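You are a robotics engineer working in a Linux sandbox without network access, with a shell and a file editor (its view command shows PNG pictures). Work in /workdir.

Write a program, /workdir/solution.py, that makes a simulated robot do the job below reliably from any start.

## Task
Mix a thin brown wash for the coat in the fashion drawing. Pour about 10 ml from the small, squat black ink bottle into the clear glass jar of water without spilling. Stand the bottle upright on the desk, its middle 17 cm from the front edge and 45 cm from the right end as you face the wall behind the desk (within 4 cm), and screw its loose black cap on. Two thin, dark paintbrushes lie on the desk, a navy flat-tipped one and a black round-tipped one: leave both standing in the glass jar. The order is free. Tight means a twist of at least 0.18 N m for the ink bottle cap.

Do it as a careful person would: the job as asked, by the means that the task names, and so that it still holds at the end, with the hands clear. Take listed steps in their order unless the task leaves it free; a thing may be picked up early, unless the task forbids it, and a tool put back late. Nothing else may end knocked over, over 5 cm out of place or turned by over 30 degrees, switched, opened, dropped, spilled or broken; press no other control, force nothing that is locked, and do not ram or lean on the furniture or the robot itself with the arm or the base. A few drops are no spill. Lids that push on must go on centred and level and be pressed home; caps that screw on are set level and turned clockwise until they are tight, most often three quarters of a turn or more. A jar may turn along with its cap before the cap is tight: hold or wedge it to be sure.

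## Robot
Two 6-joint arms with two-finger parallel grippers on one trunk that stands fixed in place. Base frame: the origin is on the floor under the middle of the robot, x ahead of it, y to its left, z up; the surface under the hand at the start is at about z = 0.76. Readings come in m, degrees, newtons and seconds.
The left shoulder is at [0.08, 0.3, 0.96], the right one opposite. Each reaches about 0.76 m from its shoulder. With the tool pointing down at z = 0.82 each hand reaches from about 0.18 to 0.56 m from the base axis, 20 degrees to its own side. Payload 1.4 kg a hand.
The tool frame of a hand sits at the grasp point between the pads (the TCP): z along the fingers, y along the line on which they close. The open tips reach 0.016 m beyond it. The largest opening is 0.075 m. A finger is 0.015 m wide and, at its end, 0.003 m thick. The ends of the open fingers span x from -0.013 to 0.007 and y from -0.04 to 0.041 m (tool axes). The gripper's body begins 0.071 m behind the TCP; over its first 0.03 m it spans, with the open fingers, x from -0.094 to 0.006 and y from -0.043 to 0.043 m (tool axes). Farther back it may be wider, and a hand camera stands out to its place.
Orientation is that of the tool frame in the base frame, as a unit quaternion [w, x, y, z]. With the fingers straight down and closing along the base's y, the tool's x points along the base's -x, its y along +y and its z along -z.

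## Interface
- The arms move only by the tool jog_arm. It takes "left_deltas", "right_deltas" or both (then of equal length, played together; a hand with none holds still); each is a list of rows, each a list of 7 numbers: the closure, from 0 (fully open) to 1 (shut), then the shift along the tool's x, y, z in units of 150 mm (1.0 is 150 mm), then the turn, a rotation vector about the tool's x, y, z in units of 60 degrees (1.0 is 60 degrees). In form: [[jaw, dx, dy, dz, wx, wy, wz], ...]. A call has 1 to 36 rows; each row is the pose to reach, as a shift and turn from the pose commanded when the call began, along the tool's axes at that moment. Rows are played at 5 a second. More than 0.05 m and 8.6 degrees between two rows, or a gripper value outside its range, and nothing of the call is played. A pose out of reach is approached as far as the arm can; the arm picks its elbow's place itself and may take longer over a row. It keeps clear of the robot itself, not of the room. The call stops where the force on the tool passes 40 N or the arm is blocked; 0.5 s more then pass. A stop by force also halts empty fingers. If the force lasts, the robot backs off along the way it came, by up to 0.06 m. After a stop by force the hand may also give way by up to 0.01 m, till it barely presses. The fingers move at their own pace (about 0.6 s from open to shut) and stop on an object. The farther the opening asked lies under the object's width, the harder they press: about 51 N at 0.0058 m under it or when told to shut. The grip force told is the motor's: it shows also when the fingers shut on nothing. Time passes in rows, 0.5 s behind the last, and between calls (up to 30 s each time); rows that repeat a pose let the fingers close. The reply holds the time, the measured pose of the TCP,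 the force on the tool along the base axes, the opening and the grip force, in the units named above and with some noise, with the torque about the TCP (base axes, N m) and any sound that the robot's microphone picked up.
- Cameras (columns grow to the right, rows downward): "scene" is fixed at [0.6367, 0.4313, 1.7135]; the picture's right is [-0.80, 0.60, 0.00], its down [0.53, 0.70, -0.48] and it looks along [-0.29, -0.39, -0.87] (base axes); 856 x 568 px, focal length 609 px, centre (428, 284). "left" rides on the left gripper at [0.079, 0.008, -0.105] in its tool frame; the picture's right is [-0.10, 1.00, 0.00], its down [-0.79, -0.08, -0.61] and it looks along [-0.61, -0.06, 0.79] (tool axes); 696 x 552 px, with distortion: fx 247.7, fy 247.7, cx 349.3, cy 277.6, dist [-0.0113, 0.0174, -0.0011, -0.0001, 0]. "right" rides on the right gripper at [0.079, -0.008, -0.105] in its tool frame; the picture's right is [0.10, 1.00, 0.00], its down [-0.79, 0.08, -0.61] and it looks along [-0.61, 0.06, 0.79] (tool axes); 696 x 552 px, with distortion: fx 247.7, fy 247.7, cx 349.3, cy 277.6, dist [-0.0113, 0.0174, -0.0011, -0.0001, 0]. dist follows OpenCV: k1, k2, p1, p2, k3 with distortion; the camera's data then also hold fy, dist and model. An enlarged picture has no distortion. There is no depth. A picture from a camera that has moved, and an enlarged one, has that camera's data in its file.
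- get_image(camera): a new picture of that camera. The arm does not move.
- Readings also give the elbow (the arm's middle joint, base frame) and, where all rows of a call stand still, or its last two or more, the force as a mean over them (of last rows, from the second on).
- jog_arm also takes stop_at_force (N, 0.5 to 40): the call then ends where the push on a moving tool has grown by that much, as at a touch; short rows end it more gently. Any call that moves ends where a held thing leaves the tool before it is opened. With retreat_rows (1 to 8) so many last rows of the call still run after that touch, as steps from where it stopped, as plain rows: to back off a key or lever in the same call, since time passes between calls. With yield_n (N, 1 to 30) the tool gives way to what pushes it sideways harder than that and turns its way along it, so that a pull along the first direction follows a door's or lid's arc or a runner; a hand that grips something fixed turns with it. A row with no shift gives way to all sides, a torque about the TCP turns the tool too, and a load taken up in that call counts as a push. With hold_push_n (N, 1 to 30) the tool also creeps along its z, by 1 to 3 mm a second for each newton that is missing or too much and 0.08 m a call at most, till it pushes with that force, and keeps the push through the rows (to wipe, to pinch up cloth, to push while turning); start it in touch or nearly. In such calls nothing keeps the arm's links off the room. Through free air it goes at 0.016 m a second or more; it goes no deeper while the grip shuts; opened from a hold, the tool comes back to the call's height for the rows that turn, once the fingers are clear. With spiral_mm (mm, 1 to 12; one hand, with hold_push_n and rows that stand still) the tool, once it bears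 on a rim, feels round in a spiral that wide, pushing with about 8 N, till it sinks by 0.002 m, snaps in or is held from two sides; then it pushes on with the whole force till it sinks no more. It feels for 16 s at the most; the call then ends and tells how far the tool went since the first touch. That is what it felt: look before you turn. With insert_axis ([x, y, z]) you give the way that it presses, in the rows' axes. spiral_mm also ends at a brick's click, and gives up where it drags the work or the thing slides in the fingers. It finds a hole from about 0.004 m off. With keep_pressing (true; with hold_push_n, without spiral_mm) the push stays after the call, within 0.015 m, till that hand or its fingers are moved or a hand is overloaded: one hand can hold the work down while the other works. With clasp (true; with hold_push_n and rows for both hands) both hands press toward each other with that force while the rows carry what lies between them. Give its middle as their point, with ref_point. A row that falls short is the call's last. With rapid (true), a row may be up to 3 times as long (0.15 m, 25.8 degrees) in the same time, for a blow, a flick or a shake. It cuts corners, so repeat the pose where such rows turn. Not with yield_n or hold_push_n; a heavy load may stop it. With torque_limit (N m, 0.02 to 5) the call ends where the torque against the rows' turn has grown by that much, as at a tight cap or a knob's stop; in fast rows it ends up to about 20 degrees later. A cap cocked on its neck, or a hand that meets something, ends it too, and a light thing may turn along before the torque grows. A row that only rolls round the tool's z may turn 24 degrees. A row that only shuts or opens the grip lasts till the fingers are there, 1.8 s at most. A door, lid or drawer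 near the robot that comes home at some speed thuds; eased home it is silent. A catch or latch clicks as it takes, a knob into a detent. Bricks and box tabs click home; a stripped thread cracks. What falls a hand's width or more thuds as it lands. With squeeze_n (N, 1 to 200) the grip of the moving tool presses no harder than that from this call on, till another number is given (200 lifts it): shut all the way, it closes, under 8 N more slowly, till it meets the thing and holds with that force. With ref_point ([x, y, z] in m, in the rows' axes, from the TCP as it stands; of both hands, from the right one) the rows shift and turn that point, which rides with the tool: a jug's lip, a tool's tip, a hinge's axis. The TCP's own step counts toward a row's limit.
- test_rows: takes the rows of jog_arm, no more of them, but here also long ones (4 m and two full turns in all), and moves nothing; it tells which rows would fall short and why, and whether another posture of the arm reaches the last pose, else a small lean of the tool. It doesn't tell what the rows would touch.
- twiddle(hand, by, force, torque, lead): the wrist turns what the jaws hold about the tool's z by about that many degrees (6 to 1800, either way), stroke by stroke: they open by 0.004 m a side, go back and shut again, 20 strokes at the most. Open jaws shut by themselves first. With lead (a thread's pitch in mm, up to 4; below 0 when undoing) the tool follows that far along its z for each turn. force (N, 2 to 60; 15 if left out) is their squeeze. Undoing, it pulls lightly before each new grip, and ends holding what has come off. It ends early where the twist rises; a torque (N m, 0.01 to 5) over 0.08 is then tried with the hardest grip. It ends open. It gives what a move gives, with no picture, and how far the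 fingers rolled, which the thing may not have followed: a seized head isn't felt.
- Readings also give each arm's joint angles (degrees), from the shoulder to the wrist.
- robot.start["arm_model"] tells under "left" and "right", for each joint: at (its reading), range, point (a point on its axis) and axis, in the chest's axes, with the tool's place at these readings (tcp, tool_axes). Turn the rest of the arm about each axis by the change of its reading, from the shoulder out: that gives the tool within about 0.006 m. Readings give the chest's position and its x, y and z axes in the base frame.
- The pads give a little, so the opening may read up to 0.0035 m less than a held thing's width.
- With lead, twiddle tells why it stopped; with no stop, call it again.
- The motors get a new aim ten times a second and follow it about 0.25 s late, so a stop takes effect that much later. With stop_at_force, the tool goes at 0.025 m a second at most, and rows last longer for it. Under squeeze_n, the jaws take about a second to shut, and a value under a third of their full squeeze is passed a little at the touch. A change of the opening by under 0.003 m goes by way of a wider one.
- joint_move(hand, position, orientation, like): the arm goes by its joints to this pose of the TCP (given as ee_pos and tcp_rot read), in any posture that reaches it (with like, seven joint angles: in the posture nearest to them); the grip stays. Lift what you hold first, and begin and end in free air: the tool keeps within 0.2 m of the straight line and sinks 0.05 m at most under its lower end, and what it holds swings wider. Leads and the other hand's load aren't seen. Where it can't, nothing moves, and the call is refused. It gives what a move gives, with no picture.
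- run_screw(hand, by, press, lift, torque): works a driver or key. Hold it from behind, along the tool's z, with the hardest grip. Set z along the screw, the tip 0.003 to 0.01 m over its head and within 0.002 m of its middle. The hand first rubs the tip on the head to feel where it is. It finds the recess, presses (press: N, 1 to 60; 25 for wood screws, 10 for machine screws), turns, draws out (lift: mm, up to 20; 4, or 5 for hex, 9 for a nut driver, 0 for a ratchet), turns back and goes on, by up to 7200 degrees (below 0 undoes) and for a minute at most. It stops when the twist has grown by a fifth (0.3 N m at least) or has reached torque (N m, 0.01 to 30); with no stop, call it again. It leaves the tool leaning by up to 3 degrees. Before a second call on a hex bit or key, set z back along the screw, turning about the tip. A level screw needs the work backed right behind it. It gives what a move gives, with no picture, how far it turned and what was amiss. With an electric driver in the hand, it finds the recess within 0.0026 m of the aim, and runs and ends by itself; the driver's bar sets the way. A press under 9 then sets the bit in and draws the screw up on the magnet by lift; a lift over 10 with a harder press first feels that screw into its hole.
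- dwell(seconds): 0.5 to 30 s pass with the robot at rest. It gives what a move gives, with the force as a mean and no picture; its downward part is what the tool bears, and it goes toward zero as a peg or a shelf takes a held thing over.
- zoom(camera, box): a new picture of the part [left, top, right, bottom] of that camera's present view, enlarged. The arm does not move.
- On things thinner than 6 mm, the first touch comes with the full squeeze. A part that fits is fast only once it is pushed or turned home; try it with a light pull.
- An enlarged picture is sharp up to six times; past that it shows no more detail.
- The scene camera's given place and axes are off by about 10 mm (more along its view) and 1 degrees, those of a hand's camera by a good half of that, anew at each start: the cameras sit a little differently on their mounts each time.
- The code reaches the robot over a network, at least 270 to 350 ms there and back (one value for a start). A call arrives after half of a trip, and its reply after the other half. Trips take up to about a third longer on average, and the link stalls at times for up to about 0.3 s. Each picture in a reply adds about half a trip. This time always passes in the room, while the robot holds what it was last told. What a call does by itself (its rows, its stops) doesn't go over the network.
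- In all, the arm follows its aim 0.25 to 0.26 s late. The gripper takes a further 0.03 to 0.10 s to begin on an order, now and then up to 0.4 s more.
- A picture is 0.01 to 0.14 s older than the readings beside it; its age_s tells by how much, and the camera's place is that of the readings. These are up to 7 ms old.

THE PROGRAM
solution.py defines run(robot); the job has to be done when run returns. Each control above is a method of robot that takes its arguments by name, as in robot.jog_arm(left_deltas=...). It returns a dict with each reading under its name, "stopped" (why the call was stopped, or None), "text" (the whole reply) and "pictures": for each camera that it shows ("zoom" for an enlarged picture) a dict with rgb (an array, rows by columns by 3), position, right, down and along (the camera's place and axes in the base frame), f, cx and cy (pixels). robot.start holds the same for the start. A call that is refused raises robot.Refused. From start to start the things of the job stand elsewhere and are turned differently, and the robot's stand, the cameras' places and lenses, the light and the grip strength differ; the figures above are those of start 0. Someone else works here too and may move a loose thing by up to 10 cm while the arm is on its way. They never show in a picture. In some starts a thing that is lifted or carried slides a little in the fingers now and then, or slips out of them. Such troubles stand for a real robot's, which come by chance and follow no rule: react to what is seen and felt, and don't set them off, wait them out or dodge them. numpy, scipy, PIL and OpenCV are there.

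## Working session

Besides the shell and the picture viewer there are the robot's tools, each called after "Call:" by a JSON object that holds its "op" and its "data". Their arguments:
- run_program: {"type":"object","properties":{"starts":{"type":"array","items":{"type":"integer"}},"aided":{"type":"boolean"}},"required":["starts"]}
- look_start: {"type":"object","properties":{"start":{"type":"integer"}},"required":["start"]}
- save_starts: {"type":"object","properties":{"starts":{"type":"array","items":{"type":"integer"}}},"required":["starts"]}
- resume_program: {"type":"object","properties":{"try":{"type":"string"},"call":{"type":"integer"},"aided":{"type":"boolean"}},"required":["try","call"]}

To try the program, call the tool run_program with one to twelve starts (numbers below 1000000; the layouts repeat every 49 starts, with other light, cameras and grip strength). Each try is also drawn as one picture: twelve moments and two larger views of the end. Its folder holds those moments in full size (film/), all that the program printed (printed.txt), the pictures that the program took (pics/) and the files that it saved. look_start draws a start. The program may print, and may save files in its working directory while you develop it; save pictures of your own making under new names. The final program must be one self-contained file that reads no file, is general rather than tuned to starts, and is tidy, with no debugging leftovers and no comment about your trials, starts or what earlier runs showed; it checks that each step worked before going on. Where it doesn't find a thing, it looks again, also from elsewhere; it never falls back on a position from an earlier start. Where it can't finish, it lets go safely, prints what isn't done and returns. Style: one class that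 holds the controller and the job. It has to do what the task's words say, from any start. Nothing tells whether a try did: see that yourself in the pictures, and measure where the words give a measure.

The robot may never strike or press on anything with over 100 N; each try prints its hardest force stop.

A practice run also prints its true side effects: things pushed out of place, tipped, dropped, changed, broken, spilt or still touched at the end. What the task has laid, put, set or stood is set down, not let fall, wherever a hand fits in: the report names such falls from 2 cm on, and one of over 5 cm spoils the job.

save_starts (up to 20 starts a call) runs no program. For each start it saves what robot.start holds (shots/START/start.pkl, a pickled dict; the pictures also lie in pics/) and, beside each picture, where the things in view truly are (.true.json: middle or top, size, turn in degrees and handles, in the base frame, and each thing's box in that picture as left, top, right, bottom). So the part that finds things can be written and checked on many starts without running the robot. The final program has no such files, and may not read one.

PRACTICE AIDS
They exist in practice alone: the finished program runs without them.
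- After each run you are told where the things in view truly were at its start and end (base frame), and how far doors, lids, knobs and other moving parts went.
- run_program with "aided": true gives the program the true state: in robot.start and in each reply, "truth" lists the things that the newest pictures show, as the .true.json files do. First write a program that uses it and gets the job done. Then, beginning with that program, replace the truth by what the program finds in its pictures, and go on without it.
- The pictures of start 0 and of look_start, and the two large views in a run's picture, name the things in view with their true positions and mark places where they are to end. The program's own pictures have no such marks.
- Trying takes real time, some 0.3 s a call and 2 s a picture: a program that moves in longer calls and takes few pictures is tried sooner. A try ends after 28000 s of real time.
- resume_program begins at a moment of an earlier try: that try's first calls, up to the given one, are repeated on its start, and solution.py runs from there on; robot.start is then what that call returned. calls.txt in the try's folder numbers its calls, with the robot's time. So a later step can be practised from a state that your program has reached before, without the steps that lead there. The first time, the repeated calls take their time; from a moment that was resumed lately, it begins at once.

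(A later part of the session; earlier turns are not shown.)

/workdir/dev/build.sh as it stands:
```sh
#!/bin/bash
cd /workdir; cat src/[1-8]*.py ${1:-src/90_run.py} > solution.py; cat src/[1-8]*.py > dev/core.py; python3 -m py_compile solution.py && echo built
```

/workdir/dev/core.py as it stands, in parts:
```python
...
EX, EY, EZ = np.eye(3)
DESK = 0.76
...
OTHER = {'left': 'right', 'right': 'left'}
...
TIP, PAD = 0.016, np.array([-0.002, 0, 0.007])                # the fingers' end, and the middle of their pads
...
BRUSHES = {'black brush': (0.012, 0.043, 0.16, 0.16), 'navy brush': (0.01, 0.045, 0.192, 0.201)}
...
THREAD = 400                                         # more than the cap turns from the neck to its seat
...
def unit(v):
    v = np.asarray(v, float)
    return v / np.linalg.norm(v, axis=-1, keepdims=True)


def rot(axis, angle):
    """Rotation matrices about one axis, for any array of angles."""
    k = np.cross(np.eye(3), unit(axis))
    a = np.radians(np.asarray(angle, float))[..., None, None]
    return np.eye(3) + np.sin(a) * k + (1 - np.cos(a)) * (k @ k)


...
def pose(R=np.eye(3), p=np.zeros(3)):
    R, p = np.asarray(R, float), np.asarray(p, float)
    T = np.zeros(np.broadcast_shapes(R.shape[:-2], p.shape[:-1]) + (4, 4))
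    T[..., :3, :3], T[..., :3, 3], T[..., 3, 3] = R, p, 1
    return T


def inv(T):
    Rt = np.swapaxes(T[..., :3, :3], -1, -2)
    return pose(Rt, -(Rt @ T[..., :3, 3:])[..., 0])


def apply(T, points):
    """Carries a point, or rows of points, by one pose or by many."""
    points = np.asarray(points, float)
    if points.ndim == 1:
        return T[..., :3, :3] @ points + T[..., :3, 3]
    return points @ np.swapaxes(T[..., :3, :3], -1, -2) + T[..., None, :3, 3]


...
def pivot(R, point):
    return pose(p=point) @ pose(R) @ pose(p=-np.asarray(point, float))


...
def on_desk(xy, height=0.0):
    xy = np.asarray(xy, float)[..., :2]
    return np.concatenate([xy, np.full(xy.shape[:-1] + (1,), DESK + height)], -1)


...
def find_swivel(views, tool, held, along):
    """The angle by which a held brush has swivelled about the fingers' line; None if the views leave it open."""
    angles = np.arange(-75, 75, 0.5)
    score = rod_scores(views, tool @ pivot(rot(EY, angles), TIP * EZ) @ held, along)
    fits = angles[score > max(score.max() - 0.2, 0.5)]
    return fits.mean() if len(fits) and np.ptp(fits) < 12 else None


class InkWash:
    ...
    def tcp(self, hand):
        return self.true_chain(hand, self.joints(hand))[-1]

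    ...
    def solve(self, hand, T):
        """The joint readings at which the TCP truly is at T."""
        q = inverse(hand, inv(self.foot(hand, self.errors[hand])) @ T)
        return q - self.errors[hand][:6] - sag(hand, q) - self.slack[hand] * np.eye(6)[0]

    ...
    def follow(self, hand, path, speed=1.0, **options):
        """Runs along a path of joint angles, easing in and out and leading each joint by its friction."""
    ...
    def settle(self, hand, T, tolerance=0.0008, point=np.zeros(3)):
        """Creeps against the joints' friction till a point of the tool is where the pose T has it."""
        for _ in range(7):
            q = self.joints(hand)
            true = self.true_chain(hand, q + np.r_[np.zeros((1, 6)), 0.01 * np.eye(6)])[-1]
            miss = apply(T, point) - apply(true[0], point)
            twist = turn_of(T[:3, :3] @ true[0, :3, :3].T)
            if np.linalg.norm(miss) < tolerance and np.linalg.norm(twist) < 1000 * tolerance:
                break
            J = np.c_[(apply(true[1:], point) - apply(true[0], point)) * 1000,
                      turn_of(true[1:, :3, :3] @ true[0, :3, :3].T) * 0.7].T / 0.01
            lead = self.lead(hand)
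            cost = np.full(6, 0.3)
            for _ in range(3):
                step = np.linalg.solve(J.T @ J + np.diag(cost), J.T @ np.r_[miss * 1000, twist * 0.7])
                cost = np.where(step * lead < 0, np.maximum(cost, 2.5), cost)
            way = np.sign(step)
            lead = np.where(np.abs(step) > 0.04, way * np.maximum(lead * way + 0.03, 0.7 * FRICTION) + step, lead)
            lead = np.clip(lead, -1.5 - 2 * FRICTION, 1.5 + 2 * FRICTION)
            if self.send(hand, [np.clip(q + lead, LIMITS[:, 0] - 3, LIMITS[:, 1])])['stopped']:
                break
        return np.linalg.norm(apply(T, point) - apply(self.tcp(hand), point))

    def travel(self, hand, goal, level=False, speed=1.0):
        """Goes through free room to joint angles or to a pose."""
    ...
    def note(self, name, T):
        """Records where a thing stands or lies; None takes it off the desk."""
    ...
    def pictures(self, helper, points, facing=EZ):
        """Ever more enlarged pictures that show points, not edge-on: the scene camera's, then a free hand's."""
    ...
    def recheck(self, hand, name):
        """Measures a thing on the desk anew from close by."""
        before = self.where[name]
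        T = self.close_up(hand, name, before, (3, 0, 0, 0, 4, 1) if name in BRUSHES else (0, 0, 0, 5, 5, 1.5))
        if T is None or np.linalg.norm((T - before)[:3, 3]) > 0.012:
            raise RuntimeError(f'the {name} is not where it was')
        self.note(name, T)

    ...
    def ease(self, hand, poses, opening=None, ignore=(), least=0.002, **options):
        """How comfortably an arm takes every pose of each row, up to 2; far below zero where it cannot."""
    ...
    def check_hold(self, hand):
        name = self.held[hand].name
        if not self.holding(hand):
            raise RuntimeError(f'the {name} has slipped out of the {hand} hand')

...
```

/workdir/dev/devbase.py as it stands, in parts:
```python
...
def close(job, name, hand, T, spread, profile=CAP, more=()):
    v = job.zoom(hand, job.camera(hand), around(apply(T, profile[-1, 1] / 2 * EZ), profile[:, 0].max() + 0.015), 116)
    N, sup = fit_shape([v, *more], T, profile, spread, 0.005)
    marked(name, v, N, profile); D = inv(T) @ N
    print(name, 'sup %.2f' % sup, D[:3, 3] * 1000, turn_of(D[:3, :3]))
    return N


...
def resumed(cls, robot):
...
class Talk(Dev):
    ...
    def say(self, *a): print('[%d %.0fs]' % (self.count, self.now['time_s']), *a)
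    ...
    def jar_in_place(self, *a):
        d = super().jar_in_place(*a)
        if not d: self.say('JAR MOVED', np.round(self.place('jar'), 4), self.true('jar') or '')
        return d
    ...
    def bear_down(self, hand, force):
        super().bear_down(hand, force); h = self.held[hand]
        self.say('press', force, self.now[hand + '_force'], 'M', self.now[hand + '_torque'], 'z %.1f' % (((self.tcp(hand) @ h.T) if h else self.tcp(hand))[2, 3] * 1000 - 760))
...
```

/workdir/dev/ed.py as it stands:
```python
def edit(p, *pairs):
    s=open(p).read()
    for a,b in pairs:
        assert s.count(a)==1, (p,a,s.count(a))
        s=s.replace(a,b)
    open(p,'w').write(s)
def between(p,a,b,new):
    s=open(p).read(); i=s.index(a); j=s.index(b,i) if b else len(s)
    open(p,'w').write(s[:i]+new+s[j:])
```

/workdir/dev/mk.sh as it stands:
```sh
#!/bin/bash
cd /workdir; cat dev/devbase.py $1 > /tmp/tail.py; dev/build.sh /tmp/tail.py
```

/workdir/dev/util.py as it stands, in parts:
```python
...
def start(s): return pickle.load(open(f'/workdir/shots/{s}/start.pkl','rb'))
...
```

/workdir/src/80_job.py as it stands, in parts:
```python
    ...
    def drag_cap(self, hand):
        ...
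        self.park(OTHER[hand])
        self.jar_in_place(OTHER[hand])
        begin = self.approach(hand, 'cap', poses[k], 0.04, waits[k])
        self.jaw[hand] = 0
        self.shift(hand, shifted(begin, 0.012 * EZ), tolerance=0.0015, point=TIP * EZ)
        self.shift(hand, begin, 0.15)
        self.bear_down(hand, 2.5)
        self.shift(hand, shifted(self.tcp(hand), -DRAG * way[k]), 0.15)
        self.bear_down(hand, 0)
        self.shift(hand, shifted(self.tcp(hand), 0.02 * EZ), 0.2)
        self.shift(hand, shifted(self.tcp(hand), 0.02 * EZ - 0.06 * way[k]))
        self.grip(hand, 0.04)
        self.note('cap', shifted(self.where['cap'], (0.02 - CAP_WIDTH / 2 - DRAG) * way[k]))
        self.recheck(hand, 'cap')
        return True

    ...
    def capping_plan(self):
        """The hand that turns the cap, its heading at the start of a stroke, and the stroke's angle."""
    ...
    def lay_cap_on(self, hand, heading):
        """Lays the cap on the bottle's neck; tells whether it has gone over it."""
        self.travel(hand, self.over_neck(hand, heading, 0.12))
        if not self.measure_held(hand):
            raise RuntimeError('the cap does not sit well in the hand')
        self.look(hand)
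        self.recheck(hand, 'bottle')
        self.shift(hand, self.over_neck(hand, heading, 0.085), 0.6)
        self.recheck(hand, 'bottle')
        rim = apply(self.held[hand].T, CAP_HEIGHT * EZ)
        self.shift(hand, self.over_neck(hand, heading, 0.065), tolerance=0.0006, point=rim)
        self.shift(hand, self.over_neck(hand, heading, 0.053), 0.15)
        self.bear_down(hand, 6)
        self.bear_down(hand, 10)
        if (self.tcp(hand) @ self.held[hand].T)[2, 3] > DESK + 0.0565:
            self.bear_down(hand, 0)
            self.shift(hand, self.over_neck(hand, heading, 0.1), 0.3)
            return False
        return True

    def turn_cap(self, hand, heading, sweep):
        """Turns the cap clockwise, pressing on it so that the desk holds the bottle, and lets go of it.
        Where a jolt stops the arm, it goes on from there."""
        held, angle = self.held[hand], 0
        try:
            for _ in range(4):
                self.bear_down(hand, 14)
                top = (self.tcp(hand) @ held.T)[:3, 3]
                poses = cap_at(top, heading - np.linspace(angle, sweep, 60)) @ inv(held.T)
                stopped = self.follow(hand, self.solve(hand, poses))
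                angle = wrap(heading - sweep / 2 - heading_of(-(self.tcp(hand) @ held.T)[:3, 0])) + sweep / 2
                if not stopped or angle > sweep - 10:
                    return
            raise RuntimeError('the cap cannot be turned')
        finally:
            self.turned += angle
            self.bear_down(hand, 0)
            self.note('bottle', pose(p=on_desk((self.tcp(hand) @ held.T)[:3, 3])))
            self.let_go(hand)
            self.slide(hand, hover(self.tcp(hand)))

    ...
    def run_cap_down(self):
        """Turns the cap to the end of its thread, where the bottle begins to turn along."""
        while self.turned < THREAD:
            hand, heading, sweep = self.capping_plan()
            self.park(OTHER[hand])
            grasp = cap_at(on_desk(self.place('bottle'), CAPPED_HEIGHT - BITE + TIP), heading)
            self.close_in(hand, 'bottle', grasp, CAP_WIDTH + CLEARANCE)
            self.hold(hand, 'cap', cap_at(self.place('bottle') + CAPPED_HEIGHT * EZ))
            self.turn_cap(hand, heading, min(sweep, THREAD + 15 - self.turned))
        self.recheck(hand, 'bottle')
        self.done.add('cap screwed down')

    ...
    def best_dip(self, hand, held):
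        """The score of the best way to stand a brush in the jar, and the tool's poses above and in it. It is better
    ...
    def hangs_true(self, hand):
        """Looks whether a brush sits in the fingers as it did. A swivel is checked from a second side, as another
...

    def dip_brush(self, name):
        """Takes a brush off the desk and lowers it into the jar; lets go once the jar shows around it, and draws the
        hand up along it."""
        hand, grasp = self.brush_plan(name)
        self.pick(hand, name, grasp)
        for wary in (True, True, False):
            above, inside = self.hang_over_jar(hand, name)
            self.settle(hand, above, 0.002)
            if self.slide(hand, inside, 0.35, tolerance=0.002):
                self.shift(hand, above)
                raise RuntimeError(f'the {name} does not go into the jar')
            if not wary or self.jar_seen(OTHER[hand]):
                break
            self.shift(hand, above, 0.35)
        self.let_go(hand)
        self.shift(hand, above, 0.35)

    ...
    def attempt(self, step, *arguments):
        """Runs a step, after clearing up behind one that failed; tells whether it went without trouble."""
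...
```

```bash
cd /workdir && sed -n '1,94p' src/60_survey.py; cat dev/devbase.py
```

```text
    # ------------------------------------------------------------ looking

    def screen(self, hand):
        """Centres and radii of balls that amply cover an arm and a bulky load."""
        q, bulky = self.joints(hand), self.held[hand] and self.held[hand].name not in BRUSHES
        centres, radii = self.balls(hand, q, loaded=bulky)
        upper_arm = apply(self.true_chain(hand, q)[1], np.linspace(-0.03, 0.24, 10)[:, None] * EZ)
        return np.r_[centres, upper_arm], 1.15 * (np.r_[radii, np.full(10, 0.035)] + 0.012)

    def mask_robot(self, view):
        """Marks the pixels that the robot may cover."""
        parts = [] if view.hand else [(TRUNK_BALLS[:, :3], 1.4 * TRUNK_BALLS[:, 3])]
        parts += [self.screen(hand) for hand in SIDE if hand != view.hand]
        covered = np.zeros(view.clear.shape, np.uint8)
        centres, radii = (np.concatenate(column) for column in zip(*parts))
        for uv, radius, depth in zip(project(view, centres), radii, (centres - view.T[:3, 3]) @ view.T[:3, 2]):
            if depth > 0.02 and uv[0] > -9000:
                cv2.circle(covered, (int(uv[0]), int(uv[1])), int(view.f * radius / depth), 1, -1)
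        view.clear &= covered == 0
        if view.hand:
            self.mask_own_hand(view, view.hand)

    def mask_own_hand(self, view, hand):
        """Marks the pixels that the camera's own gripper covers."""
        local = SimpleNamespace(**{**vars(view), 'T': self.mount(hand)})
        fingers = finger_points(self.opening(hand))
        body = np.stack(grid((-0.1, -0.04, 0.008), (-0.07, 0, 0.07), (-0.06, -0.09, -0.105)), -1)
        covered = np.zeros(view.clear.shape, np.uint8)
        for part in (fingers[fingers[:, 1] < 0], fingers[fingers[:, 1] > 0], body):
            uv = project(local, part) if len(part) else np.zeros((0, 2))
            if np.any(uv[:, 0] > -9000):
                cv2.fillConvexPoly(covered, cv2.convexHull(uv[uv[:, 0] > -9000].astype(np.int32)), 1)
        size = 2 * int(view.f / 90) + 1
        view.clear &= cv2.dilate(covered, np.ones((size, size), np.uint8)) == 0

    def zoom(self, camera, points, least):
        """An enlarged picture around points, at least so many pixels of the whole view wide."""
        T = self.camera(camera) if camera in SIDE else self.scene
        whole = make_view(self.lenses[camera], T)
        uv = project(whole, np.atleast_2d(points))
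        uv = uv[uv[:, 0] > -9000]
        size = np.array(whole.rgb.shape[1::-1])
        if not len(uv):
            return None
        low, high = np.clip(uv.min(0), 0, size), np.clip(uv.max(0), 0, size)
        if np.any(uv.max(0) < 8) or np.any(uv.min(0) > size - 8):
            return None
        half = size / 2 * min(max(((high - low) / size).max(), least / size[0]), 1)
        middle = np.clip((low + high) / 2, half, size - half)
        box = [int(v) for v in np.r_[middle - half, middle + half]]
        view = make_view(self.call('zoom', camera=camera, box=box)['pictures']['zoom'], T)
        view.hand = camera if camera in SIDE else None
        self.mask_robot(view)
        return view

    def look(self, hand, rough=False):
        """A picture of a hand's camera. Where it shows enough of the desk, it adds to the arm's calibration."""
        picture = self.call('get_image', camera=hand)['pictures'][hand]
        view = make_view(picture, self.camera(hand))
        view.hand = hand
        self.mask_robot(view)
        view.fix = locate(view, self.plan, self.reference, rough)
        if view.fix:
            view.fix.hand, view.fix.q, view.fix.slack = hand, self.joints(hand), self.slack[hand]
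            self.fixes.append(view.fix)
            if not rough:
                self.fit_arms()
        return view

    def scene_tiles(self):
        """The desk within reach, as enlarged pictures of the scene camera."""
        tiles = []
        for x, y in zip(*grid((0.3, 0.66), (-0.42, 0.0, 0.42))):
            corners = on_desk(np.stack(grid((x - 0.19, x + 0.19), (y - 0.22, y + 0.22)), -1))
            tiles.append(self.zoom('scene', corners, 140))
        return [tile for tile in tiles if tile is not None]

    def draw_reference(self, tiles):
        total, count = 0, 0
        for tile in tiles:
            tile.T = self.scene
            pattern, mask = grain(tile, self.plan)
            total, count = total + pattern, count + mask
        self.reference = (total / np.maximum(count, 1)).astype(np.float32)

    # ------------------------------------------------------------ calibration

    def arm_misfit(self, hand, errors, carry=lambda T: T):
        """How far an arm with these errors is from explaining its camera's fixes, in standard deviations."""
        misfit = [(errors - ERROR_MEAN) / ERROR_SPREAD]
        mount, fixes = self.mount(hand, errors), [fix for fix in self.fixes if fix.hand == hand]
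        if fixes:
            q, slack = np.array([fix.q for fix in fixes]), np.array([fix.slack for fix in fixes])


# ================= dev harness
import pickle, time, traceback, os


def START0():
    return pickle.load(open('/workdir/shots/0/start.pkl', 'rb'))


class Slim(pickle.Pickler):
    def reducer_override(self, o):
        if isinstance(o, SimpleNamespace) and hasattr(o, 'rgb'):
            return SimpleNamespace, (), {k: v for k, v in vars(o).items() if not (isinstance(v, np.ndarray) and v.shape[:2] == o.rgb.shape[:2] and k not in ('rgb', 'clear'))}
        return NotImplemented


def views_in(o):
    if isinstance(o, SimpleNamespace) and hasattr(o, 'rgb'): yield o
    elif isinstance(o, dict):
        for v in o.values(): yield from views_in(v)
    elif isinstance(o, (list, tuple)):
        for v in o: yield from views_in(v)


def fatten(v):
    if not hasattr(v, 'light'):
        for k, x in vars(make_view(dict(rgb=v.rgb, f=v.f, cx=0, cy=0), v.T)).items():
            if not hasattr(v, k): setattr(v, k, x)


class Dev(InkWash):
    count = 0
    log = None

    def call(self, name, **a):
        r = super().call(name, **a)
        self.count += 1
        if self.log is not None and 'left_ee_pos' in r:
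            self.log.append(dict(n=self.count, name=name, args={k: v for k, v in a.items() if 'deltas' not in k},
                                 r={k: v for k, v in r.items() if k not in ('pictures',)},
                                 aim={h: np.array(self.aim[h]) for h in SIDE}))
        return r

    def dump(self, name, **extra):
        d = {k: v for k, v in vars(self).items() if k not in ('robot',)}
        d['count'] = self.count
        d['plan'] = None
        with open(name + '.pkl', 'wb') as f:
            Slim(f).dump((d, extra))
        print('DUMP', name, 'after call', self.count, 't', self.now['time_s'])

    @classmethod
    def restore(cls, robot, path):
        self = cls.__new__(cls)
        d, extra = pickle.load(open(path, 'rb'))
        d.pop('lead', None); d.pop('load', None); d.setdefault('command', dict(d['aim']))
        InkWash.__init__(self, SimpleNamespace(start=START0())); d.pop('plan'); vars(self).update(d)
        for v in views_in((d, extra)): fatten(v)
        self.fixes = [SimpleNamespace(hand=v.hand, q=v.q, slack=v.slack, T=v.T, **vars(v.match)) if hasattr(v, 'match') else v for v in self.fixes]
        self.robot = robot
        if self.water is None and 'jar' in self.where: self.water = on_desk(self.where['jar'][:3, 3], self.level - DESK)
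        return self, extra


def save(name, view):
    cv2.imwrite(name + '.png', np.ascontiguousarray(view.rgb[..., ::-1]))

def tru(reply, *names):
    return [t for t in reply.get('truth', []) if any(n in t['name'] for n in names)]

np.set_printoptions(precision=3, suppress=True, linewidth=200)


def setup(robot, path):
    job, ex = Dev.restore(robot, path); job.log = []
    views = ex['tiles'] + ex['views']
    job.desk = find_desk([ex['whole']] + views)[0]; job.floor = DESK + 0.008
    pl = search_plan(job.desk, 0.002)
    job.water = find_jar(views, pl); job.jar = on_desk(job.water); job.bottle = find_bottle(views, pl)
    job.cap = find_cap(views, search_plan(job.desk, 0.001))
    job.posts = dict(jar=(job.jar, 0.042, DESK + 0.11), bottle=(job.bottle, 0.024, DESK + 0.05))
    desk, known = from_above(views, job.plan, 0.004, ('desk',))
    lit = ((desk < 0.5) & known & (np.linalg.norm(job.plan.points - job.cap, axis=-1) > 0.0165)).astype(np.float32)
    job.litter = cv2.GaussianBlur(lit, (0, 0), 1.5)
    return job


def marked(name, view, T, profile):
    im = np.ascontiguousarray(view.rgb[..., ::-1]).copy()
    for p in project(view, outline(view, T, profile)[0]): cv2.circle(im, tuple(int(x) for x in np.clip(p + .5, -99, 9999)), 1, (0, 255, 0), -1)
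    cv2.imwrite(name + '.png', im)


def close(job, name, hand, T, spread, profile=CAP, more=()):
    v = job.zoom(hand, job.camera(hand), around(apply(T, profile[-1, 1] / 2 * EZ), profile[:, 0].max() + 0.015), 116)
    N, sup = fit_shape([v, *more], T, profile, spread, 0.005)
    marked(name, v, N, profile); D = inv(T) @ N
    print(name, 'sup %.2f' % sup, D[:3, 3] * 1000, turn_of(D[:3, :3]))
    return N


def state(job, h, tag='', names=('ink bottle',)):
    r = job.now; T = job.tcp(h)
    print(tag, 'p', np.round(T[:3, 3] * 1000, 1), 'yaw %.1f tilt %.1f' % (heading_of(T[:3, 0]), np.degrees(np.arccos(-T[2, 2]))), 'lead', np.round(job.lead(h), 2), 'F', r.get(h + '_mean force', r[h + '_force']), 'M', r[h + '_torque'], r['stopped'] or '',
          [(t['centre'], t['yaw'], t['tilt']) for t in tru(r, *names)], [l for l in r['text'].split('\n') if 'sound' in l or 'heard' in l])


def key_of(r): return np.r_[r['time_s'] / 1000, r['left_ee_pos'], r['right_ee_pos']]


def resumed(cls, robot):
    import glob
    k = key_of(robot.start)
    best = min(glob.glob('/workdir/runs/*/*.key'), key=lambda f: (round(np.abs(np.loadtxt(f) - k).max(), 5), -os.path.getmtime(f)))
    print('resuming', best, np.abs(np.loadtxt(best) - k).max())
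    job, ex = cls.restore(robot, best[:-4] + '.pkl'); job.log = None
    return job, ex


TRUE = {'bottle': 'ink bottle', 'cap': 'ink bottle cap', 'jar': 'jar of clean water', 'black brush': 'black round brush', 'navy brush': 'navy flat brush'}


class Talk(Dev):
    shots = 0
    def say(self, *a): print('[%d %.0fs]' % (self.count, self.now['time_s']), *a)
    def dump(self, name, **extra):
        vars(self).pop('last', None)
        super().dump(name, **extra); np.savetxt(name + '.key', key_of(self.now))
    def call(self, name, **a):
        r = super().call(name, **a)
        for l in r.get('text', '').split('\n'):
            if 'sound' in l.lower() or 'heard' in l or 'microphone' in l: self.say('SOUND', l)
        if r.get('stopped'): self.say('STOPPED', r['stopped'])
        if r.get('truth') and 'pictures' in r and r['pictures']: self.truth = {t['name']: t for t in r['truth']}
        return r
    def true(self, name):
        t = getattr(self, 'truth', {}).get(TRUE[name]); return t and (t['centre'], t.get('yaw'), t.get('tilt'))
    def zoom(self, *a):
        self.last = super().zoom(*a); return self.last
    def close_up(self, hand, name, T, *a, **k):
        global fit_shape
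        real, got = fit_shape, []
        def spy(*a, **k): r = real(*a, **k); got.append((a[0], *r)); return r
        fit_shape = spy
        try: N = super().close_up(hand, name, T, *a, **k)
        finally: fit_shape = real
        for views, M, sup in got:
            D = inv(T) @ M
            for i, v in enumerate(views): marked('c%03d_%d_%s' % (self.count, i, name[:5]), v, M, self.shape(name))
            self.say('close', hand, name, 'held' if self.held[hand] and self.held[hand].name == name else '', 'sup %.2f' % sup, np.round(D[:3, 3] * 1000, 1), np.round(turn_of(D[:3, :3]), 1), 'at', np.round(M[:3, 3], 4), 'tilt %.1f' % tilt_of(M), self.true(name) or '')
        return N
    def find_water(self, views, near=None):
        global fit_shape
        real, got = fit_shape, []
        def spy(*a, **k): r = real(*a, **k); got.append(r); return r
        fit_shape = spy
        try: w = super().find_water(views, near)
        finally: fit_shape = real
        if near is not None:
            self.say('jar', [v.hand for v in views][:4], None if w is None else np.round((w - near) * 1000, 1), [(np.round((T[:3, 3] - near)[:2] * 1000).tolist(), round(float(s), 2)) for T, s in got], 'steep', [round(float(unit(v.T[:3, 3] - near)[2]), 2) for v in views[:3]], 'shown', [round(float(shown(v, near + WATER_EDGE).mean()), 2) for v in views[:3]], self.true('jar') or '')
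            if getattr(self, 'keep_views', 0):
                with open('jar%03d.pkl' % self.count, 'wb') as f: Slim(f).dump((views, near, self.desk, self.level, self.pours))
        return w
    def jar_seen(self, *a):
        self.keep_views = 1
        try: d = super().jar_seen(*a)
        finally: self.keep_views = 0
        self.say('jar seen', d); return d
    def jar_in_place(self, *a):
        d = super().jar_in_place(*a)
        if not d: self.say('JAR MOVED', np.round(self.place('jar'), 4), self.true('jar') or '')
        return d
    def hangs_true(self, hand):
        global find_swivel
        real, name = find_swivel, self.held[hand].name
        def spy(views, tool, held, along):
            w = real(views, tool, held, along)
            with open('swivel%03d.pkl' % self.count, 'wb') as f: Slim(f).dump((views, tool, held, along))
            sc = rod_scores(views, tool @ pivot(rot(EY, np.arange(-100, 100, 0.5)), TIP * EZ) @ held, along)
            self.say('swivel', [v.hand for v in views], w, 'best %.2f at %.1f' % (sc.max(), sc.argmax() / 2 - 100), 'open', self.opening(hand), 'believed', np.round(apply(tool @ held, BRUSHES[name][3] / 2 * EZ), 3), 'tilt %.0f' % tilt_of(tool @ held), self.true(name) or '')
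            return w
        find_swivel = spy
        try: return super().hangs_true(hand)
        finally: find_swivel = real
    def ink_has_arrived(self, *a):
        d = super().ink_has_arrived(*a); self.say('ink arrived', d); return d
    def settle(self, hand, T, tolerance=0.0008, *a, **k):
        d = super().settle(hand, T, tolerance, *a, **k)
        if d > tolerance + 0.0005: self.say('UNSETTLED', hand, '%.1f' % (d * 1000), np.round((T - self.tcp(hand))[:3, 3] * 1000, 1), 'q', np.round(self.joints(hand), 1), 'lead', np.round(self.lead(hand), 1), 'F', self.now[hand + '_force'], self.now['text'][:150].split('\n')[0])
        return d
    def hold(self, hand, name, *a, **k):
        try: return super().hold(hand, name, *a, **k)
        finally: self.say('hold', hand, name, self.opening(hand), self.now[hand + '_finger_force'], 'lean %.0f' % tilt_of(self.tcp(hand)), 'F', self.now[hand + '_force'])
    def grip(self, hand, opening, *a, **k):
        r = super().grip(hand, opening, *a, **k)
        if opening == 0: self.say('shut', hand, r, self.now[hand + '_finger_force'], 'tip z %.1f' % (apply(self.tcp(hand), TIP * EZ)[2] * 1000 - 760))
        return r
    def twist(self, hand):
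        m = super().twist(hand); o = OTHER[hand]
        if getattr(self, 'said', None) != self.count:
            self.say('twist %.2f other %.2f' % (m, self.now[o + '_torque'][2]), 'lead', np.round(self.lead(hand), 1), np.round(self.lead(o), 1), 'F', self.now[hand + '_force'], self.now[o + '_force'], 'M', self.now[hand + '_torque'], 'open', self.opening(hand), self.opening(o))
        self.said = self.count
        return m
    def bear_down(self, hand, force):
        super().bear_down(hand, force); h = self.held[hand]
        self.say('press', force, self.now[hand + '_force'], 'M', self.now[hand + '_torque'], 'z %.1f' % (((self.tcp(hand) @ h.T) if h else self.tcp(hand))[2, 3] * 1000 - 760))
    def tip(self, hand, *a):
        super().tip(hand, *a); self.say('tip', a, '%.1f' % self.tipped(hand), 'lip', np.round((apply(self.tcp(hand) @ self.held[hand].T, LIP) - self.place('jar')) * 1000, 1))
    def take_stock(self, views):
        if self.level: self.dump('stock%03d' % self.count, views=views)
        super().take_stock(views); self.say('stock', {k: np.round(T[:3, 3], 3).tolist() for k, T in self.where.items()}, 'level %.4f' % (self.level or 0), 'cap z', self.where['cap'][2, 2] if 'cap' in self.where else None)
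    def see_standing(self, name):
        n = super().see_standing(name); self.say('standing', name, n, n and 'tilt %.0f' % tilt_of(self.standing[name])); return n
    def attempt(self, step, *a):
        if self.now['time_s'] - self.t0 > LIMIT: raise SystemError('time')
        def logged(*a):
            try: step(*a)
            except Exception:
                traceback.print_exc(file=__import__('sys').stdout, limit=-4); raise
        super().attempt(logged, *a)
        if self.troubled:
            self.troubles += 1; self.dump('trouble%03d' % self.count)
            if self.troubles > TROUBLES: raise SystemError('troubles')
        return not self.troubled
    def recover(self):
        try: super().recover()
        except Exception:
            traceback.print_exc(file=__import__('sys').stdout, limit=-4); raise


def staged(name):
    def method(self, *a, **k):
        if name in STAGES: self.dump('%s%03d' % (name, self.count))
        self.say('>', name, *[x for x in a if isinstance(x, str)])
        return getattr(super(Talk, self), name)(*a, **k)
    setattr(Talk, name, method)
STAGES = ('pour', 'start_cap', 'run_cap_down', 'tighten_cap', 'stand_bottle', 'stand_brush')
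for _n in STAGES + ('pick', 'put', 'drag_cap', 'hand_over', 'lay_cap_on', 'turn_cap', 'carry', 'let_go', 'look_around', 'check_bottle', 'observe'): staged(_n)
LIMIT, TROUBLES = 1500, 4
```

```bash
cd /workdir && for f in runs/03[3-7]_*/printed.txt; do echo -n "$(echo $f | cut -d/ -f2) "; sed -n '/> lay_cap_on/,/> run_cap_down/p' $f | grep -E "press|STOPPED|lay_cap_on" | sed -E 's/.*press ([0-9.]+) .* z ([0-9.]+).*/\1:\2/; s/.*STOPPED.*row ([0-9]+).*/STOP\1/; s/.*lay_cap_on.*/|/' | tr '\n' ' '; echo -n " strokes: "; sed -n '/> tighten_cap/,/> stand_bottle/p' $f | grep -c "shut .* 0.04"; done; grep -n DUMP runs/037_start1043/printed.txt | head -12; grep -n DUMP runs/037_start1071/printed.txt | head -4; sed -n '/^def rod_scores/,/^def find_standing/p' src/42_things.py; grep -n -A8 "^def shown" src/*.py
```

```text
033_start123  strokes: 0
034_start159 | 6:55.5 10:55.0 14:54.2 STOP6 14:47.5 0:48.0  strokes: 2
034_start165 | 6:55.2 10:54.5 14:53.9 0:48.4  strokes: 2
034_start166 | 6:55.4 10:48.3 14:47.7 0:48.5  strokes: 2
034_start178 | 6:56.2 10:56.1 14:55.8 0:48.4  strokes: 2
034_start188 | 6:55.9 10:55.5 14:54.9 STOP9 14:47.8 0:48.3  strokes: 2
034_start192 | 6:55.6 10:55.4 14:54.8 0:48.1  strokes: 3
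034_start193 | 6:56.4 10:56.1 14:55.9 0:48.1  strokes: 2
035_start153  strokes: 0
035_start156  strokes: 0
035_start166  strokes: 0
035_start167  strokes: 0
035_start179  strokes: 0
035_start182  strokes: 0
035_start194  strokes: 0
036_start248 | 6:50.6 10:50.2 14:49.9 0:49.5  strokes: 2
036_start273 | 6:55.9 10:55.0 14:54.4 0:49.2  strokes: 2
036_start274 | 6:55.8 10:55.6 14:55.0 0:48.8  strokes: 2
036_start281 | 6:49.2 10:48.7 14:48.2 0:49.2  strokes: 3
036_start285 | 6:55.4 10:54.4 14:53.8 0:48.1  strokes: 2
036_start286 | 6:56.3 10:55.7 14:55.5 0:49.4  strokes: 2
036_start287 | 6:55.4 10:54.8 14:54.3 0:48.0  strokes: 2
037_start1032 | 6:50.0 10:49.4 14:49.2 0:48.4  strokes: 2
037_start1037 | 6:56.1 10:56.0 14:55.7 0:48.0  strokes: 2
037_start1040 | 6:54.4 10:53.9 14:53.1 STOP10 14:46.3 0:47.7  strokes: 2
037_start1043 | 6:56.0 10:55.7 14:55.1 STOP10 14:48.0 0:48.2  strokes: 2
037_start1065 | 6:56.3 10:56.0 14:55.7 0:48.8  strokes: 2
037_start1069 | 6:54.9 10:54.0 14:53.5 0:48.0  strokes: 2
037_start1071 | 6:56.3 10:55.8 14:55.3 STOP6 14:48.2 0:48.3  strokes: 2
2:DUMP pour061 after call 61 t 143.2
31:DUMP start_cap114 after call 114 t 285.1
59:DUMP run_cap_down179 after call 179 t 400.1
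70:DUMP tighten_cap195 after call 195 t 436.1
87:DUMP stand_bottle239 after call 239 t 528.5
104:DUMP stand_brush263 after call 263 t 568.1
128:DUMP trouble284 after call 284 t 607.6
129:DUMP stand_brush287 after call 287 t 615.0
132:DUMP stock326 after call 326 t 708.0
156:DUMP stand_brush383 after call 383 t 856.5
185:DUMP trouble424 after call 424 t 959.5
186:DUMP stand_brush426 after call 426 t 962.5
2:DUMP pour059 after call 59 t 140.9
30:DUMP start_cap108 after call 108 t 269.1
57:DUMP run_cap_down165 after call 165 t 378.4
68:DUMP tighten_cap189 after call 189 t 423.3
def rod_scores(views, poses, along):
    """For many poses, how many views show a thin dark rod all along a stretch of z, less those that show none."""
    points = apply(poses, along[:, None] * EZ)
    score = np.zeros(points.shape[:2])
    for view in views:
        size = 2 * int(0.006 / pixel_size(view, points.mean((0, 1)))) + 3
        disc = cv2.getStructuringElement(cv2.MORPH_ELLIPSE, (size, size))
        beside = cv2.morphologyEx(view.bright, cv2.MORPH_CLOSE, disc)
        thin = cv2.dilate(np.clip(2.5 - 3 * view.bright / beside, 0, 1), np.ones((size // 4,) * 2))
        sign = (2 * cv2.GaussianBlur(thin, (0, 0), size / 10) - 1) * (view.clear & (beside > 0.45))
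        score += sample(sign, project(view, points))
    return np.minimum(*(half.mean(1) for half in np.array_split(score, 2, axis=1)))


def find_standing(views, jar, name):
src/42_things.py:7:def shown(view, points, posts=()):
src/42_things.py-8-    """Whether a view shows points: within the picture, not behind an arm and not behind one of the posts."""
src/42_things.py-9-    seen = sample(view.clear, project(view, points)) > 0.99
src/42_things.py-10-    for centre, radius, top in posts:
src/42_things.py-11-        ray = view.T[:3, 3] - points
src/42_things.py-12-        share = ((centre - points)[..., :2] * ray[..., :2]).sum(-1) / (ray[..., :2] ** 2).sum(-1)
src/42_things.py-13-        share = np.clip(share, 0, np.maximum((top - points[..., 2]) / np.maximum(ray[..., 2], 1e-3), 0))
src/42_things.py-14-        seen &= np.linalg.norm((points + share[..., None] * ray - centre)[..., :2], axis=-1) > radius
src/42_things.py-15-    return seen
```

```bash
cd /workdir && cp -r src /tmp/src_037 && python3 - <<'E'
import sys; sys.path.insert(0,'dev')
from ed import edit, between
J='src/80_job.py'
between(J,'    def hangs_true(self, hand):','    def dip_brush(self, name):','''    def measure_swivel(self, hand):
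        """Sees how far a brush has swivelled in the fingers and notes its new seat; None if no picture tells.
        A swivel is checked from a second side, as another brush may be taken for this one."""
        self.check_hold(hand)
        held, tool, swivel = self.held[hand], self.tcp(hand), None
        along = np.linspace(BRUSHES[held.name][1], apply(inv(held.T), TIP * EZ)[2] - 0.03, 12)
        for views in self.pictures(OTHER[hand], apply(tool @ held.T, along[:, None] * EZ), tool[:3, 1]):
            seen = find_swivel(views, tool, held.T, along)
            if seen is not None:
                swivel = seen if abs(seen) > 3 else 0
                if not swivel or len(views) > 1:
                    break
        held.T = pivot(rot(EY, swivel or 0), TIP * EZ) @ held.T
        return swivel

    def show_brush(self, hand):
        """Rolls a hand so that the scene camera looks along the line on which its fingers close."""
        poses = self.tcp(hand) @ pose(rot(EZ, np.r_[-75:-29:15, 30:76:15]))
        facing = np.abs(poses[:, :3, 1] @ unit(self.scene[:3, 3] - poses[0, :3, 3]))
        self.travel(hand, poses[np.argmax(self.ease(hand, poses[:, None]) + 5 * np.minimum(facing, 0.75))], speed=0.8)

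    def hang_over_jar(self, hand, name):
        """Brings a brush over the jar's mouth, hanging as it is believed to; gives the tool's poses there and in
        the jar."""
        measured, showings = False, 0
        for _ in range(6):
            score, (above, inside) = self.best_dip(hand, self.held[hand])
            if score < -9:
                break
            self.travel(hand, above, speed=0.8)
            swivel = self.measure_swivel(hand)
            if swivel is None and not measured and showings < 2:
                self.show_brush(hand)
                measured, showings = self.measure_swivel(hand) is not None, showings + 1
            elif not swivel and self.jar_in_place(OTHER[hand]):
                self.check_hold(hand)
                return above, inside
        raise RuntimeError(f'the {name} cannot be brought over the jar')

''')
edit(J,('''        """Lays the cap on the bottle's neck; tells whether it has gone over it."""''','''        """Lays the cap on the bottle's neck; tells whether it has come to rest as low as it should."""'''),
('''        self.bear_down(hand, 6)
        self.bear_down(hand, 10)
        if (self.tcp(hand) @ self.held[hand].T)[2, 3] > DESK + 0.0565:
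''','''        self.bear_down(hand, 5)
        if (self.tcp(hand) @ self.held[hand].T)[2, 3] > DESK + 0.058:
'''),
('''        """Turns the cap clockwise, pressing on it so that the desk holds the bottle, and lets go of it.
        Where a jolt stops the arm, it goes on from there."""''','''        """Turns the cap clockwise and lets go of it. The hand presses lightly while the cap has yet to drop over
        the rim, then hard, so that the desk holds the bottle; where a jolt stops it, it goes on from there."""'''),
('''                self.bear_down(hand, 14)
''','''                self.bear_down(hand, 14 if self.turned else 5)
'''),
('''                stopped = self.follow(hand, self.solve(hand, poses))
''','''                stopped = self.follow(hand, self.solve(hand, poses), press=14)
'''),
('''            self.turned += angle
            self.bear_down(hand, 0)
            self.note('bottle', pose(p=on_desk((self.tcp(hand) @ held.T)[:3, 3])))
''','''            self.bear_down(hand, 0)
            top = (self.tcp(hand) @ held.T)[:3, 3]
            self.turned += angle if top[2] < DESK + 0.054 else 0
            self.note('bottle', pose(p=on_desk(top)))
'''),
('''        while self.turned < THREAD:
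            hand, heading, sweep = self.capping_plan()
''','''        for _ in range(7):
            if self.turned >= THREAD:
                break
            hand, heading, sweep = self.capping_plan()
'''))
edit('dev/devbase.py',('def hangs_true(self, hand):','def measure_swivel(self, hand):'),('super().hangs_true(hand)','super().measure_swivel(hand)'),("'check_bottle', 'observe')","'check_bottle', 'observe', 'show_brush')"))
E
grep -n hangs_true -r src dev/*.py | head; sed -n '/def run_cap_down/,/cap screwed down/p' src/80_job.py; for f in runs/03[4-7]_*/printed.txt; do sed -n '/> run_cap_down/,/> tighten_cap/p' $f | grep -E "press 0" | sed -E 's/.* z ([0-9.]+).*/\1/' | tr '\n' ' '; done
cat > dev/capt.py <<'E'

def run(robot):
    job = resumed(Talk, robot)[0]
    job.t0, job.troubles = robot.start['time_s'], 0
    for step in (job.start_cap, job.run_cap_down, job.tighten_cap):
        job.attempt(step)
    job.say('END', job.done, job.turned)
E
dev/mk.sh dev/capt.py
```

```text
dev/core.py:2297:    def hangs_true(self, hand):
dev/core.py:2319:            if self.hangs_true(hand) and self.jar_in_place(OTHER[hand]):
dev/mock.py:82:    def hangs_true(j, hand):
dev/r123.py:14:        self.say('hangs', self.hangs_true(hand))
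    def run_cap_down(self):
        """Turns the cap to the end of its thread, where the bottle begins to turn along."""
        for _ in range(7):
            if self.turned >= THREAD:
                break
            hand, heading, sweep = self.capping_plan()
            self.park(OTHER[hand])
            grasp = cap_at(on_desk(self.place('bottle'), CAPPED_HEIGHT - BITE + TIP), heading)
            self.close_in(hand, 'bottle', grasp, CAP_WIDTH + CLEARANCE)
            self.hold(hand, 'cap', cap_at(self.place('bottle') + CAPPED_HEIGHT * EZ))
            self.turn_cap(hand, heading, min(sweep, THREAD + 15 - self.turned))
        self.recheck(hand, 'bottle')
        self.done.add('cap screwed down')
50.1 49.5 49.9 50.1 49.3 50.8 48.8 50.7 50.3 49.1 49.5 50.0 50.5 50.2 50.8 49.9 49.0 49.7 50.3 51.0 48.7 49.4 50.2 49.8 50.1 built
```

```bash
cd /workdir && python3 - <<'E'
import sys; sys.path.insert(0,'dev')
from ed import edit, between
J='src/80_job.py'
edit(J,('''        for _ in range(7):
            if self.turned >= THREAD:
                break
            hand, heading, sweep''','''        for _ in range(6):
            hand, heading, sweep'''),
('''            self.turn_cap(hand, heading, min(sweep, THREAD + 15 - self.turned))
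        self.recheck(hand, 'bottle')
        self.done.add('cap screwed down')
''','''            self.turn_cap(hand, heading, np.clip(THREAD + 15 - self.turned, 30, sweep))
            if self.turned >= THREAD:
                self.done.add('cap screwed down')
                return self.recheck(hand, 'bottle')
        raise RuntimeError('the cap does not go down the thread')
'''))
E
sed -n '70,100p' dev/mock.py; dev/mk.sh dev/capt.py
```

```text
    def jar_in_place(j, helper):
        if j.held[OTHER[helper]]:
            j.see(j.observe(helper, j.water + WATER_EDGE, []), j.water, EZ, 'j')
            j.park(helper)
        return True
    def jar_seen(j, helper):
        v = j.observe(helper, j.water + WATER_EDGE, [])
        if v is None: j.notes.append('NOseen'); return True
        P = j.water + WATER_EDGE; c, r = j.screen(OTHER[helper]); ways, off = unit(v.T[:3, 3] - P), c - P[:, None]
        al = np.maximum((off * ways[:, None]).sum(-1, keepdims=True), 0)
        j.notes.append('S(%.2f %.2f %.2f)' % (np.linalg.norm(v.T[:3, 3] - j.water), unit(v.T[:3, 3] - j.water)[2], (np.linalg.norm(off - al * ways[:, None], axis=-1) > r).all(1).mean()))
        j.park(helper); return True
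    def hangs_true(j, hand):
        p = apply(j.tcp(hand) @ j.held[hand].T, 0.08 * EZ); j.see(j.observe(OTHER[hand], apply(j.tcp(hand) @ j.held[hand].T, np.linspace(0.04, 0.1, 12)[:, None] * EZ), [], j.tcp(hand)[:3, 1]), p, j.tcp(hand)[:3, 1], 'h')
        j.park(OTHER[hand]); return True
    def see(j, v, p, n, tag):
        if v is None: return j.notes.append('NO' + tag)
        d = p - v.T[:3, 3]
        if np.linalg.norm(d) > 0.35 or abs(unit(d) @ n) < 0.55: j.notes.append('%s(%.2f %.2f)' % (tag, np.linalg.norm(d), abs(unit(d) @ n)))
    def check_bottle(j): j.park_both('right'); p = j.place('bottle') + 0.03 * EZ; j.see(j.observe(nearer_hand(p), p[None], []), p, EZ, 'b'); j.done.add('seen')
    def ink_has_arrived(j, h): return True
    def close_up(j, hand, name, T, *a, **k): return T
    def shut(j, hand, name, width): j.robot.width[hand] = width - 0.001; super().shut(hand, name, width); j.robot.width[hand] = 0; j.robot.keep[hand] = width - 0.001
    def twist(j, hand): return 1
    def tighten_cap(j):
        b = j.best_brace(on_desk(j.place('bottle'))); j.notes.append('brace%.1f%s' % (b[0], (b[1] or '-')[0])); super().tighten_cap()
    def see_standing(j, name):
        def fake(views, jar, name):
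            if len(views) < 2: j.notes.append('fewviews')
            T = j.last_dip; return pivot(rot(np.cross(EZ, T[:3, 2]), (33 - tilt_of(T)) / 2), T[:3, 3]) @ T
        core.find_standing = fake
built
```

Call:
{"op": "resume_program", "data": {"try": "037_start1071", "call": 108}}

```text
start 1071: the program ran to its end; ended at 508 s after 112 calls; force stops 0; side effects: none; picture: runs/038_start1071/film.png
truly, at the start (base frame, m): ink bottle middle [0.428, -0.2, 0.784], turned -146.0 degrees; jar of clean water middle [0.409, 0.156, 0.814], turned -170.0 degrees; front right of the desk top [0.33, -0.3, 0.76], turned -90.0 degrees; navy flat brush middle [0.269, 0.07, 0.763], turned -90.0 degrees; black round brush middle [0.43, 0.27, 0.763], turned 90.0 degrees; green sketching pencil middle [0.505, -0.264, 0.764], turned 7.0 degrees; blunt red pencil middle [0.537, -0.275, 0.764], turned 6.0 degrees; eraser middle [0.5, -0.45, 0.766], turned -70.0 degrees; cap of the burnt sienna tube middle [0.543, 0.469, 0.772], turned -90.0 degrees; hair dryer middle [0.685, -0.371, 0.787], turned -91.0 degrees; coat study middle [0.645, 0.238, 0.76], its own corners [[0.498, 0.345, 0.76], [0.495, 0.135, 0.76], [0.792, 0.131, 0.76], [0.795, 0.341, 0.76]], 100% lying open; green paint palette middle [0.655, 0.452, 0.762], turned -91.0 degrees; hair dryer's key middle [0.699, -0.416, 0.804], slid to -0.0 (shut 0.0, open 0.002); ink bottle cap middle [0.614, 0.042, 0.766], turned -90.0 degrees; charcoal pencil middle [0.628, -0.032, 0.764], turned -37.0 degrees; long yellow brush middle [0.606, -0.006, 0.765], turned 132.0 degrees
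truly, at the end (base frame, m): ink bottle middle [0.378, -0.147, 0.784], turned 35.0 degrees; jar of clean water middle [0.409, 0.156, 0.814], turned -170.0 degrees; front right of the desk top [0.33, -0.3, 0.76], turned -90.0 degrees; navy flat brush middle [0.269, 0.07, 0.763], turned -90.0 degrees; black round brush middle [0.43, 0.27, 0.763], turned 90.0 degrees; eraser middle [0.5, -0.45, 0.766], turned -70.0 degrees
truly, parts that move: hair dryer's key slides from 0 (shut) to 2 (open) mm: -0 at the start, -0 to -0 on the way, -0 at the end; warm lamp post turns from -50 (shut) to 50 (open) degrees: 0 at the start, 0 to 0 on the way, 0 at the end
ut left 0.0441 58.1 tip z 13.6
[192 447s] twist 0.10 other 0.03 lead [-0.2 -0.4  0.5 -0.4 -0.4  0.4] [ 0.1 -0.8  0.3 -0.1 -0.1  0.2] F [4.1, -0.1, -0.4] [1.3, -2.6, 0.1] M [0.02, 0.08, 0.1] open 0.0254 0.0441
[193 449s] twist 0.07 other 0.04 lead [-0.1 -0.8  1.1 -0.9 -0.3  0.7] [ 0.1 -0.8  0.3 -0.1 -0.1  0.2] F [2.7, -0.7, -1.0] [1.3, -1.3, -0.7] M [-0.14, -0.04, 0.07] open 0.0254 0.0441
[194 451s] twist 0.04 other -0.05 lead [-0.1 -0.7  0.6 -0.2 -0.4  0.2] [ 0.1 -0.7  0.3 -0.1 -0.2  0.2] F [5.7, -0.3, -2.0] [1.9, -2.4, 0.1] M [0.06, 0.06, 0.04] open 0.0254 0.0441
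[195 452s] twist 0.06 other 0.00 lead [-0.  -0.7  0.6 -0.1 -0.3 -0. ] [ 0.1 -0.7  0.3 -0.2 -0.2  0.2] F [3.6, -0.6, -1.6] [1.6, -2.0, -0.1] M [-0.06, -0.04, 0.06] open 0.0254 0.0441
[196 454s] twist 0.10 other -0.01 lead [-0.1 -0.8  0.9 -0.4 -0.4  0.5] [ 0.1 -0.7  0.3 -0.2 -0.2  0.2] F [3.7, 0.3, -1.3] [1.7, -1.8, -0.2] M [-0.06, -0.01, 0.1] open 0.0254 0.0441
[197 456s] twist 0.13 other -0.06 lead [-0.1 -0.8  0.7 -0.3 -0.4  0.4] [ 0.1 -0.7  0.3 -0.2 -0.2 -0. ] F [3.6, -0.6, -1.5] [0.4, -2.2, -0.7] M [-0.05, 0.05, 0.13] open 0.0254 0.0441
[198 458s] twist 0.15 other -0.13 lead [ 0.  -1.   1.  -0.7 -0.2  1.2] [ 0.1 -0.7  0.3 -0.2 -0.3 -0.2] F [4.0, -0.6, -1.4] [1.7, -2.3, 0.7] M [-0.1, 0.07, 0.15] open 0.0254 0.0441
[202 466s] shut left 0.0441 58.0 tip z 14.0
[203 468s] twist 0.27 other -0.12 lead [-0.3 -0.6  0.8 -0.5 -0.6  1. ] [ 0.  -0.6  0.2 -0.3 -0.3 -0.5] F [0.8, -1.4, 0.9] [1.3, -1.5, -0.1] M [-0.03, -0.02, 0.27] open 0.0254 0.0441
[204 470s] twist 0.28 other -0.15 lead [-0.1 -0.5  0.8 -0.4 -0.7  1.1] [ 0.  -0.6  0.2 -0.3 -0.4 -0.7] F [4.4, -0.4, -0.1] [1.3, -2.2, -0.7] M [-0.09, 0.1, 0.28] open 0.0254 0.0441
[205 472s] twist 0.35 other -0.23 lead [-0.2 -0.5  0.8 -0.3 -0.6  1.1] [ 0.1 -0.6  0.2 -0.3 -0.4 -0.8] F [3.7, -1.7, 0.0] [-1.5, 3.2, 0.3] M [-0.06, 0.0, 0.35] open 0.0254 0.0441
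[206 474s] twist 0.36 other -0.22 lead [ 0.  -0.6  0.8 -0.2 -0.4  1.8] [ 0.  -0.6  0.2 -0.3 -0.5 -1.1] F [4.4, -0.9, 0.7] [0.2, -1.1, -0.4] M [-0.2, 0.06, 0.36] open 0.0254 0.0441
[210 482s] shut left 0.0443 58.2 tip z 13.7
[211 483s] twist 0.39 other -0.24 lead [-0.2 -0.3  0.5 -0.2 -0.8  1.4] [ 0.  -0.5  0.1 -0.3 -0.5 -1.1] F [4.0, -1.6, 0.1] [1.7, -2.3, 1.1] M [-0.01, 0.11, 0.39] open 0.0254 0.0443
[218 495s] close right bottle  sup 0.78 [-0.2 -0.7 -0. ] [ 0. -0. -0.] at [ 0.376 -0.148  0.758] tilt 0.0 
[220 507s] END {'cap screwed down', 'cap on', 'cap tight', 'desk surveyed', 'ink poured'} 414.684566901816
```

```bash
cd /workdir; sed -n '/> lay_cap_on/,/> tighten_cap/p' runs/038_start1071/printed.txt | cut -c1-170; grep -E "twist|shut" runs/037_start1071/printed.txt | cut -c1-60 | sed -n 4,20p; cat > dev/brt.py <<'E'

def run(robot):
    job = resumed(Talk, robot)[0]
    job.t0, job.troubles = robot.start['time_s'], 0
    job.attempt(job.stand_brush, 'navy brush')
    job.say('END', job.done)
E
dev/mk.sh dev/brt.py
```

```text
[137 330s] > lay_cap_on right
[139 336s] close right cap held sup 1.00 [0.6 0.3 6.3] [-0.  0.  0.] at [ 0.385 -0.152  0.872] tilt 0.7 
[141 336s] close right bottle  sup 0.75 [ 0.4 -1.  -0.8] [-0.  0. -0.] at [ 0.387 -0.15   0.761] tilt 0.0 
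[143 340s] close right bottle  sup 0.63 [ 0.3  0.6 -0.8] [-0.  0. -0.] at [ 0.386 -0.149  0.76 ] tilt 0.0 
[148 348s] press 5 [0.8, 0.5, 9.2] M [0.08, 0.1, 0.03] z 56.0
[148 348s] > turn_cap right
[149 350s] press 5 [-1.4, -1.5, 5.8] M [0.09, -0.02, -0.01] z 56.3
[151 360s] press 0 [-6.0, -2.8, -0.1] M [0.06, -0.04, -0.02] z 49.0
[151 360s] > let_go right
DUMP run_cap_down153 after call 153 t 364.0
[153 364s] > run_cap_down
[156 372s] close right bottle  sup 0.74 [-1.1  1.9  0.1] [-0. -0.  0.] at [ 0.381 -0.146  0.76 ] tilt 0.0 
[160 378s] close right bottle  sup 0.57 [0.3 0.2 0.6] [ 0. -0.  0.] at [ 0.381 -0.146  0.761] tilt 0.0 
[165 386s] shut right 0.0258 40.9 tip z 40.0
[165 386s] hold right cap 0.0258 40.9 lean 0 F [1.3, 0.9, 1.5]
[165 386s] > turn_cap right
[166 388s] press 14 [-1.4, -0.8, 14.4] M [0.03, -0.01, 0.03] z 49.0
[168 398s] press 0 [-4.0, -1.1, 0.1] M [0.07, -0.05, -0.03] z 49.3
[168 398s] > let_go right
[171 402s] close right bottle  sup 0.90 [ 0.1 -0.2 -0.3] [-0. -0. -0.] at [ 0.378 -0.147  0.76 ] tilt 0.0 
DUMP tighten_cap171 after call 171 t 402.4
[171 402s] > tighten_cap
[183 407s] shut right 0.0258 39.7 tip z 42.1
[209 462s] shut right 0.0256 40.0 tip z 41.0
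[218 476s] shut left 0.0441 57.8 tip z 20.3
[219 478s] twist 0.19 other -0.08 lead [-0.2 -0.5  0.7 -0.1 
[220 480s] twist 0.22 other -0.13 lead [-0.2 -0.6  0.8  0.1 
[221 482s] twist 0.31 other -0.18 lead [-0.2 -0.4  0.6  0.5 
[222 483s] twist 0.28 other -0.20 lead [-0.3 -0.3  0.4  0.7 
[223 485s] twist 0.36 other -0.22 lead [-0.2 -0.3  0.4  0.4 
[227 493s] shut left 0.0445 57.4 tip z 20.2
[228 495s] twist 0.37 other -0.23 lead [-0.  -0.5  0.7 -0.1 
[260 552s] shut left 0.0023 35.3 tip z 0.3
[301 636s] shut left 0.004 35.4 tip z -0.5
[336 700s] shut left 0.0032 35.3 tip z 1.2
built
```

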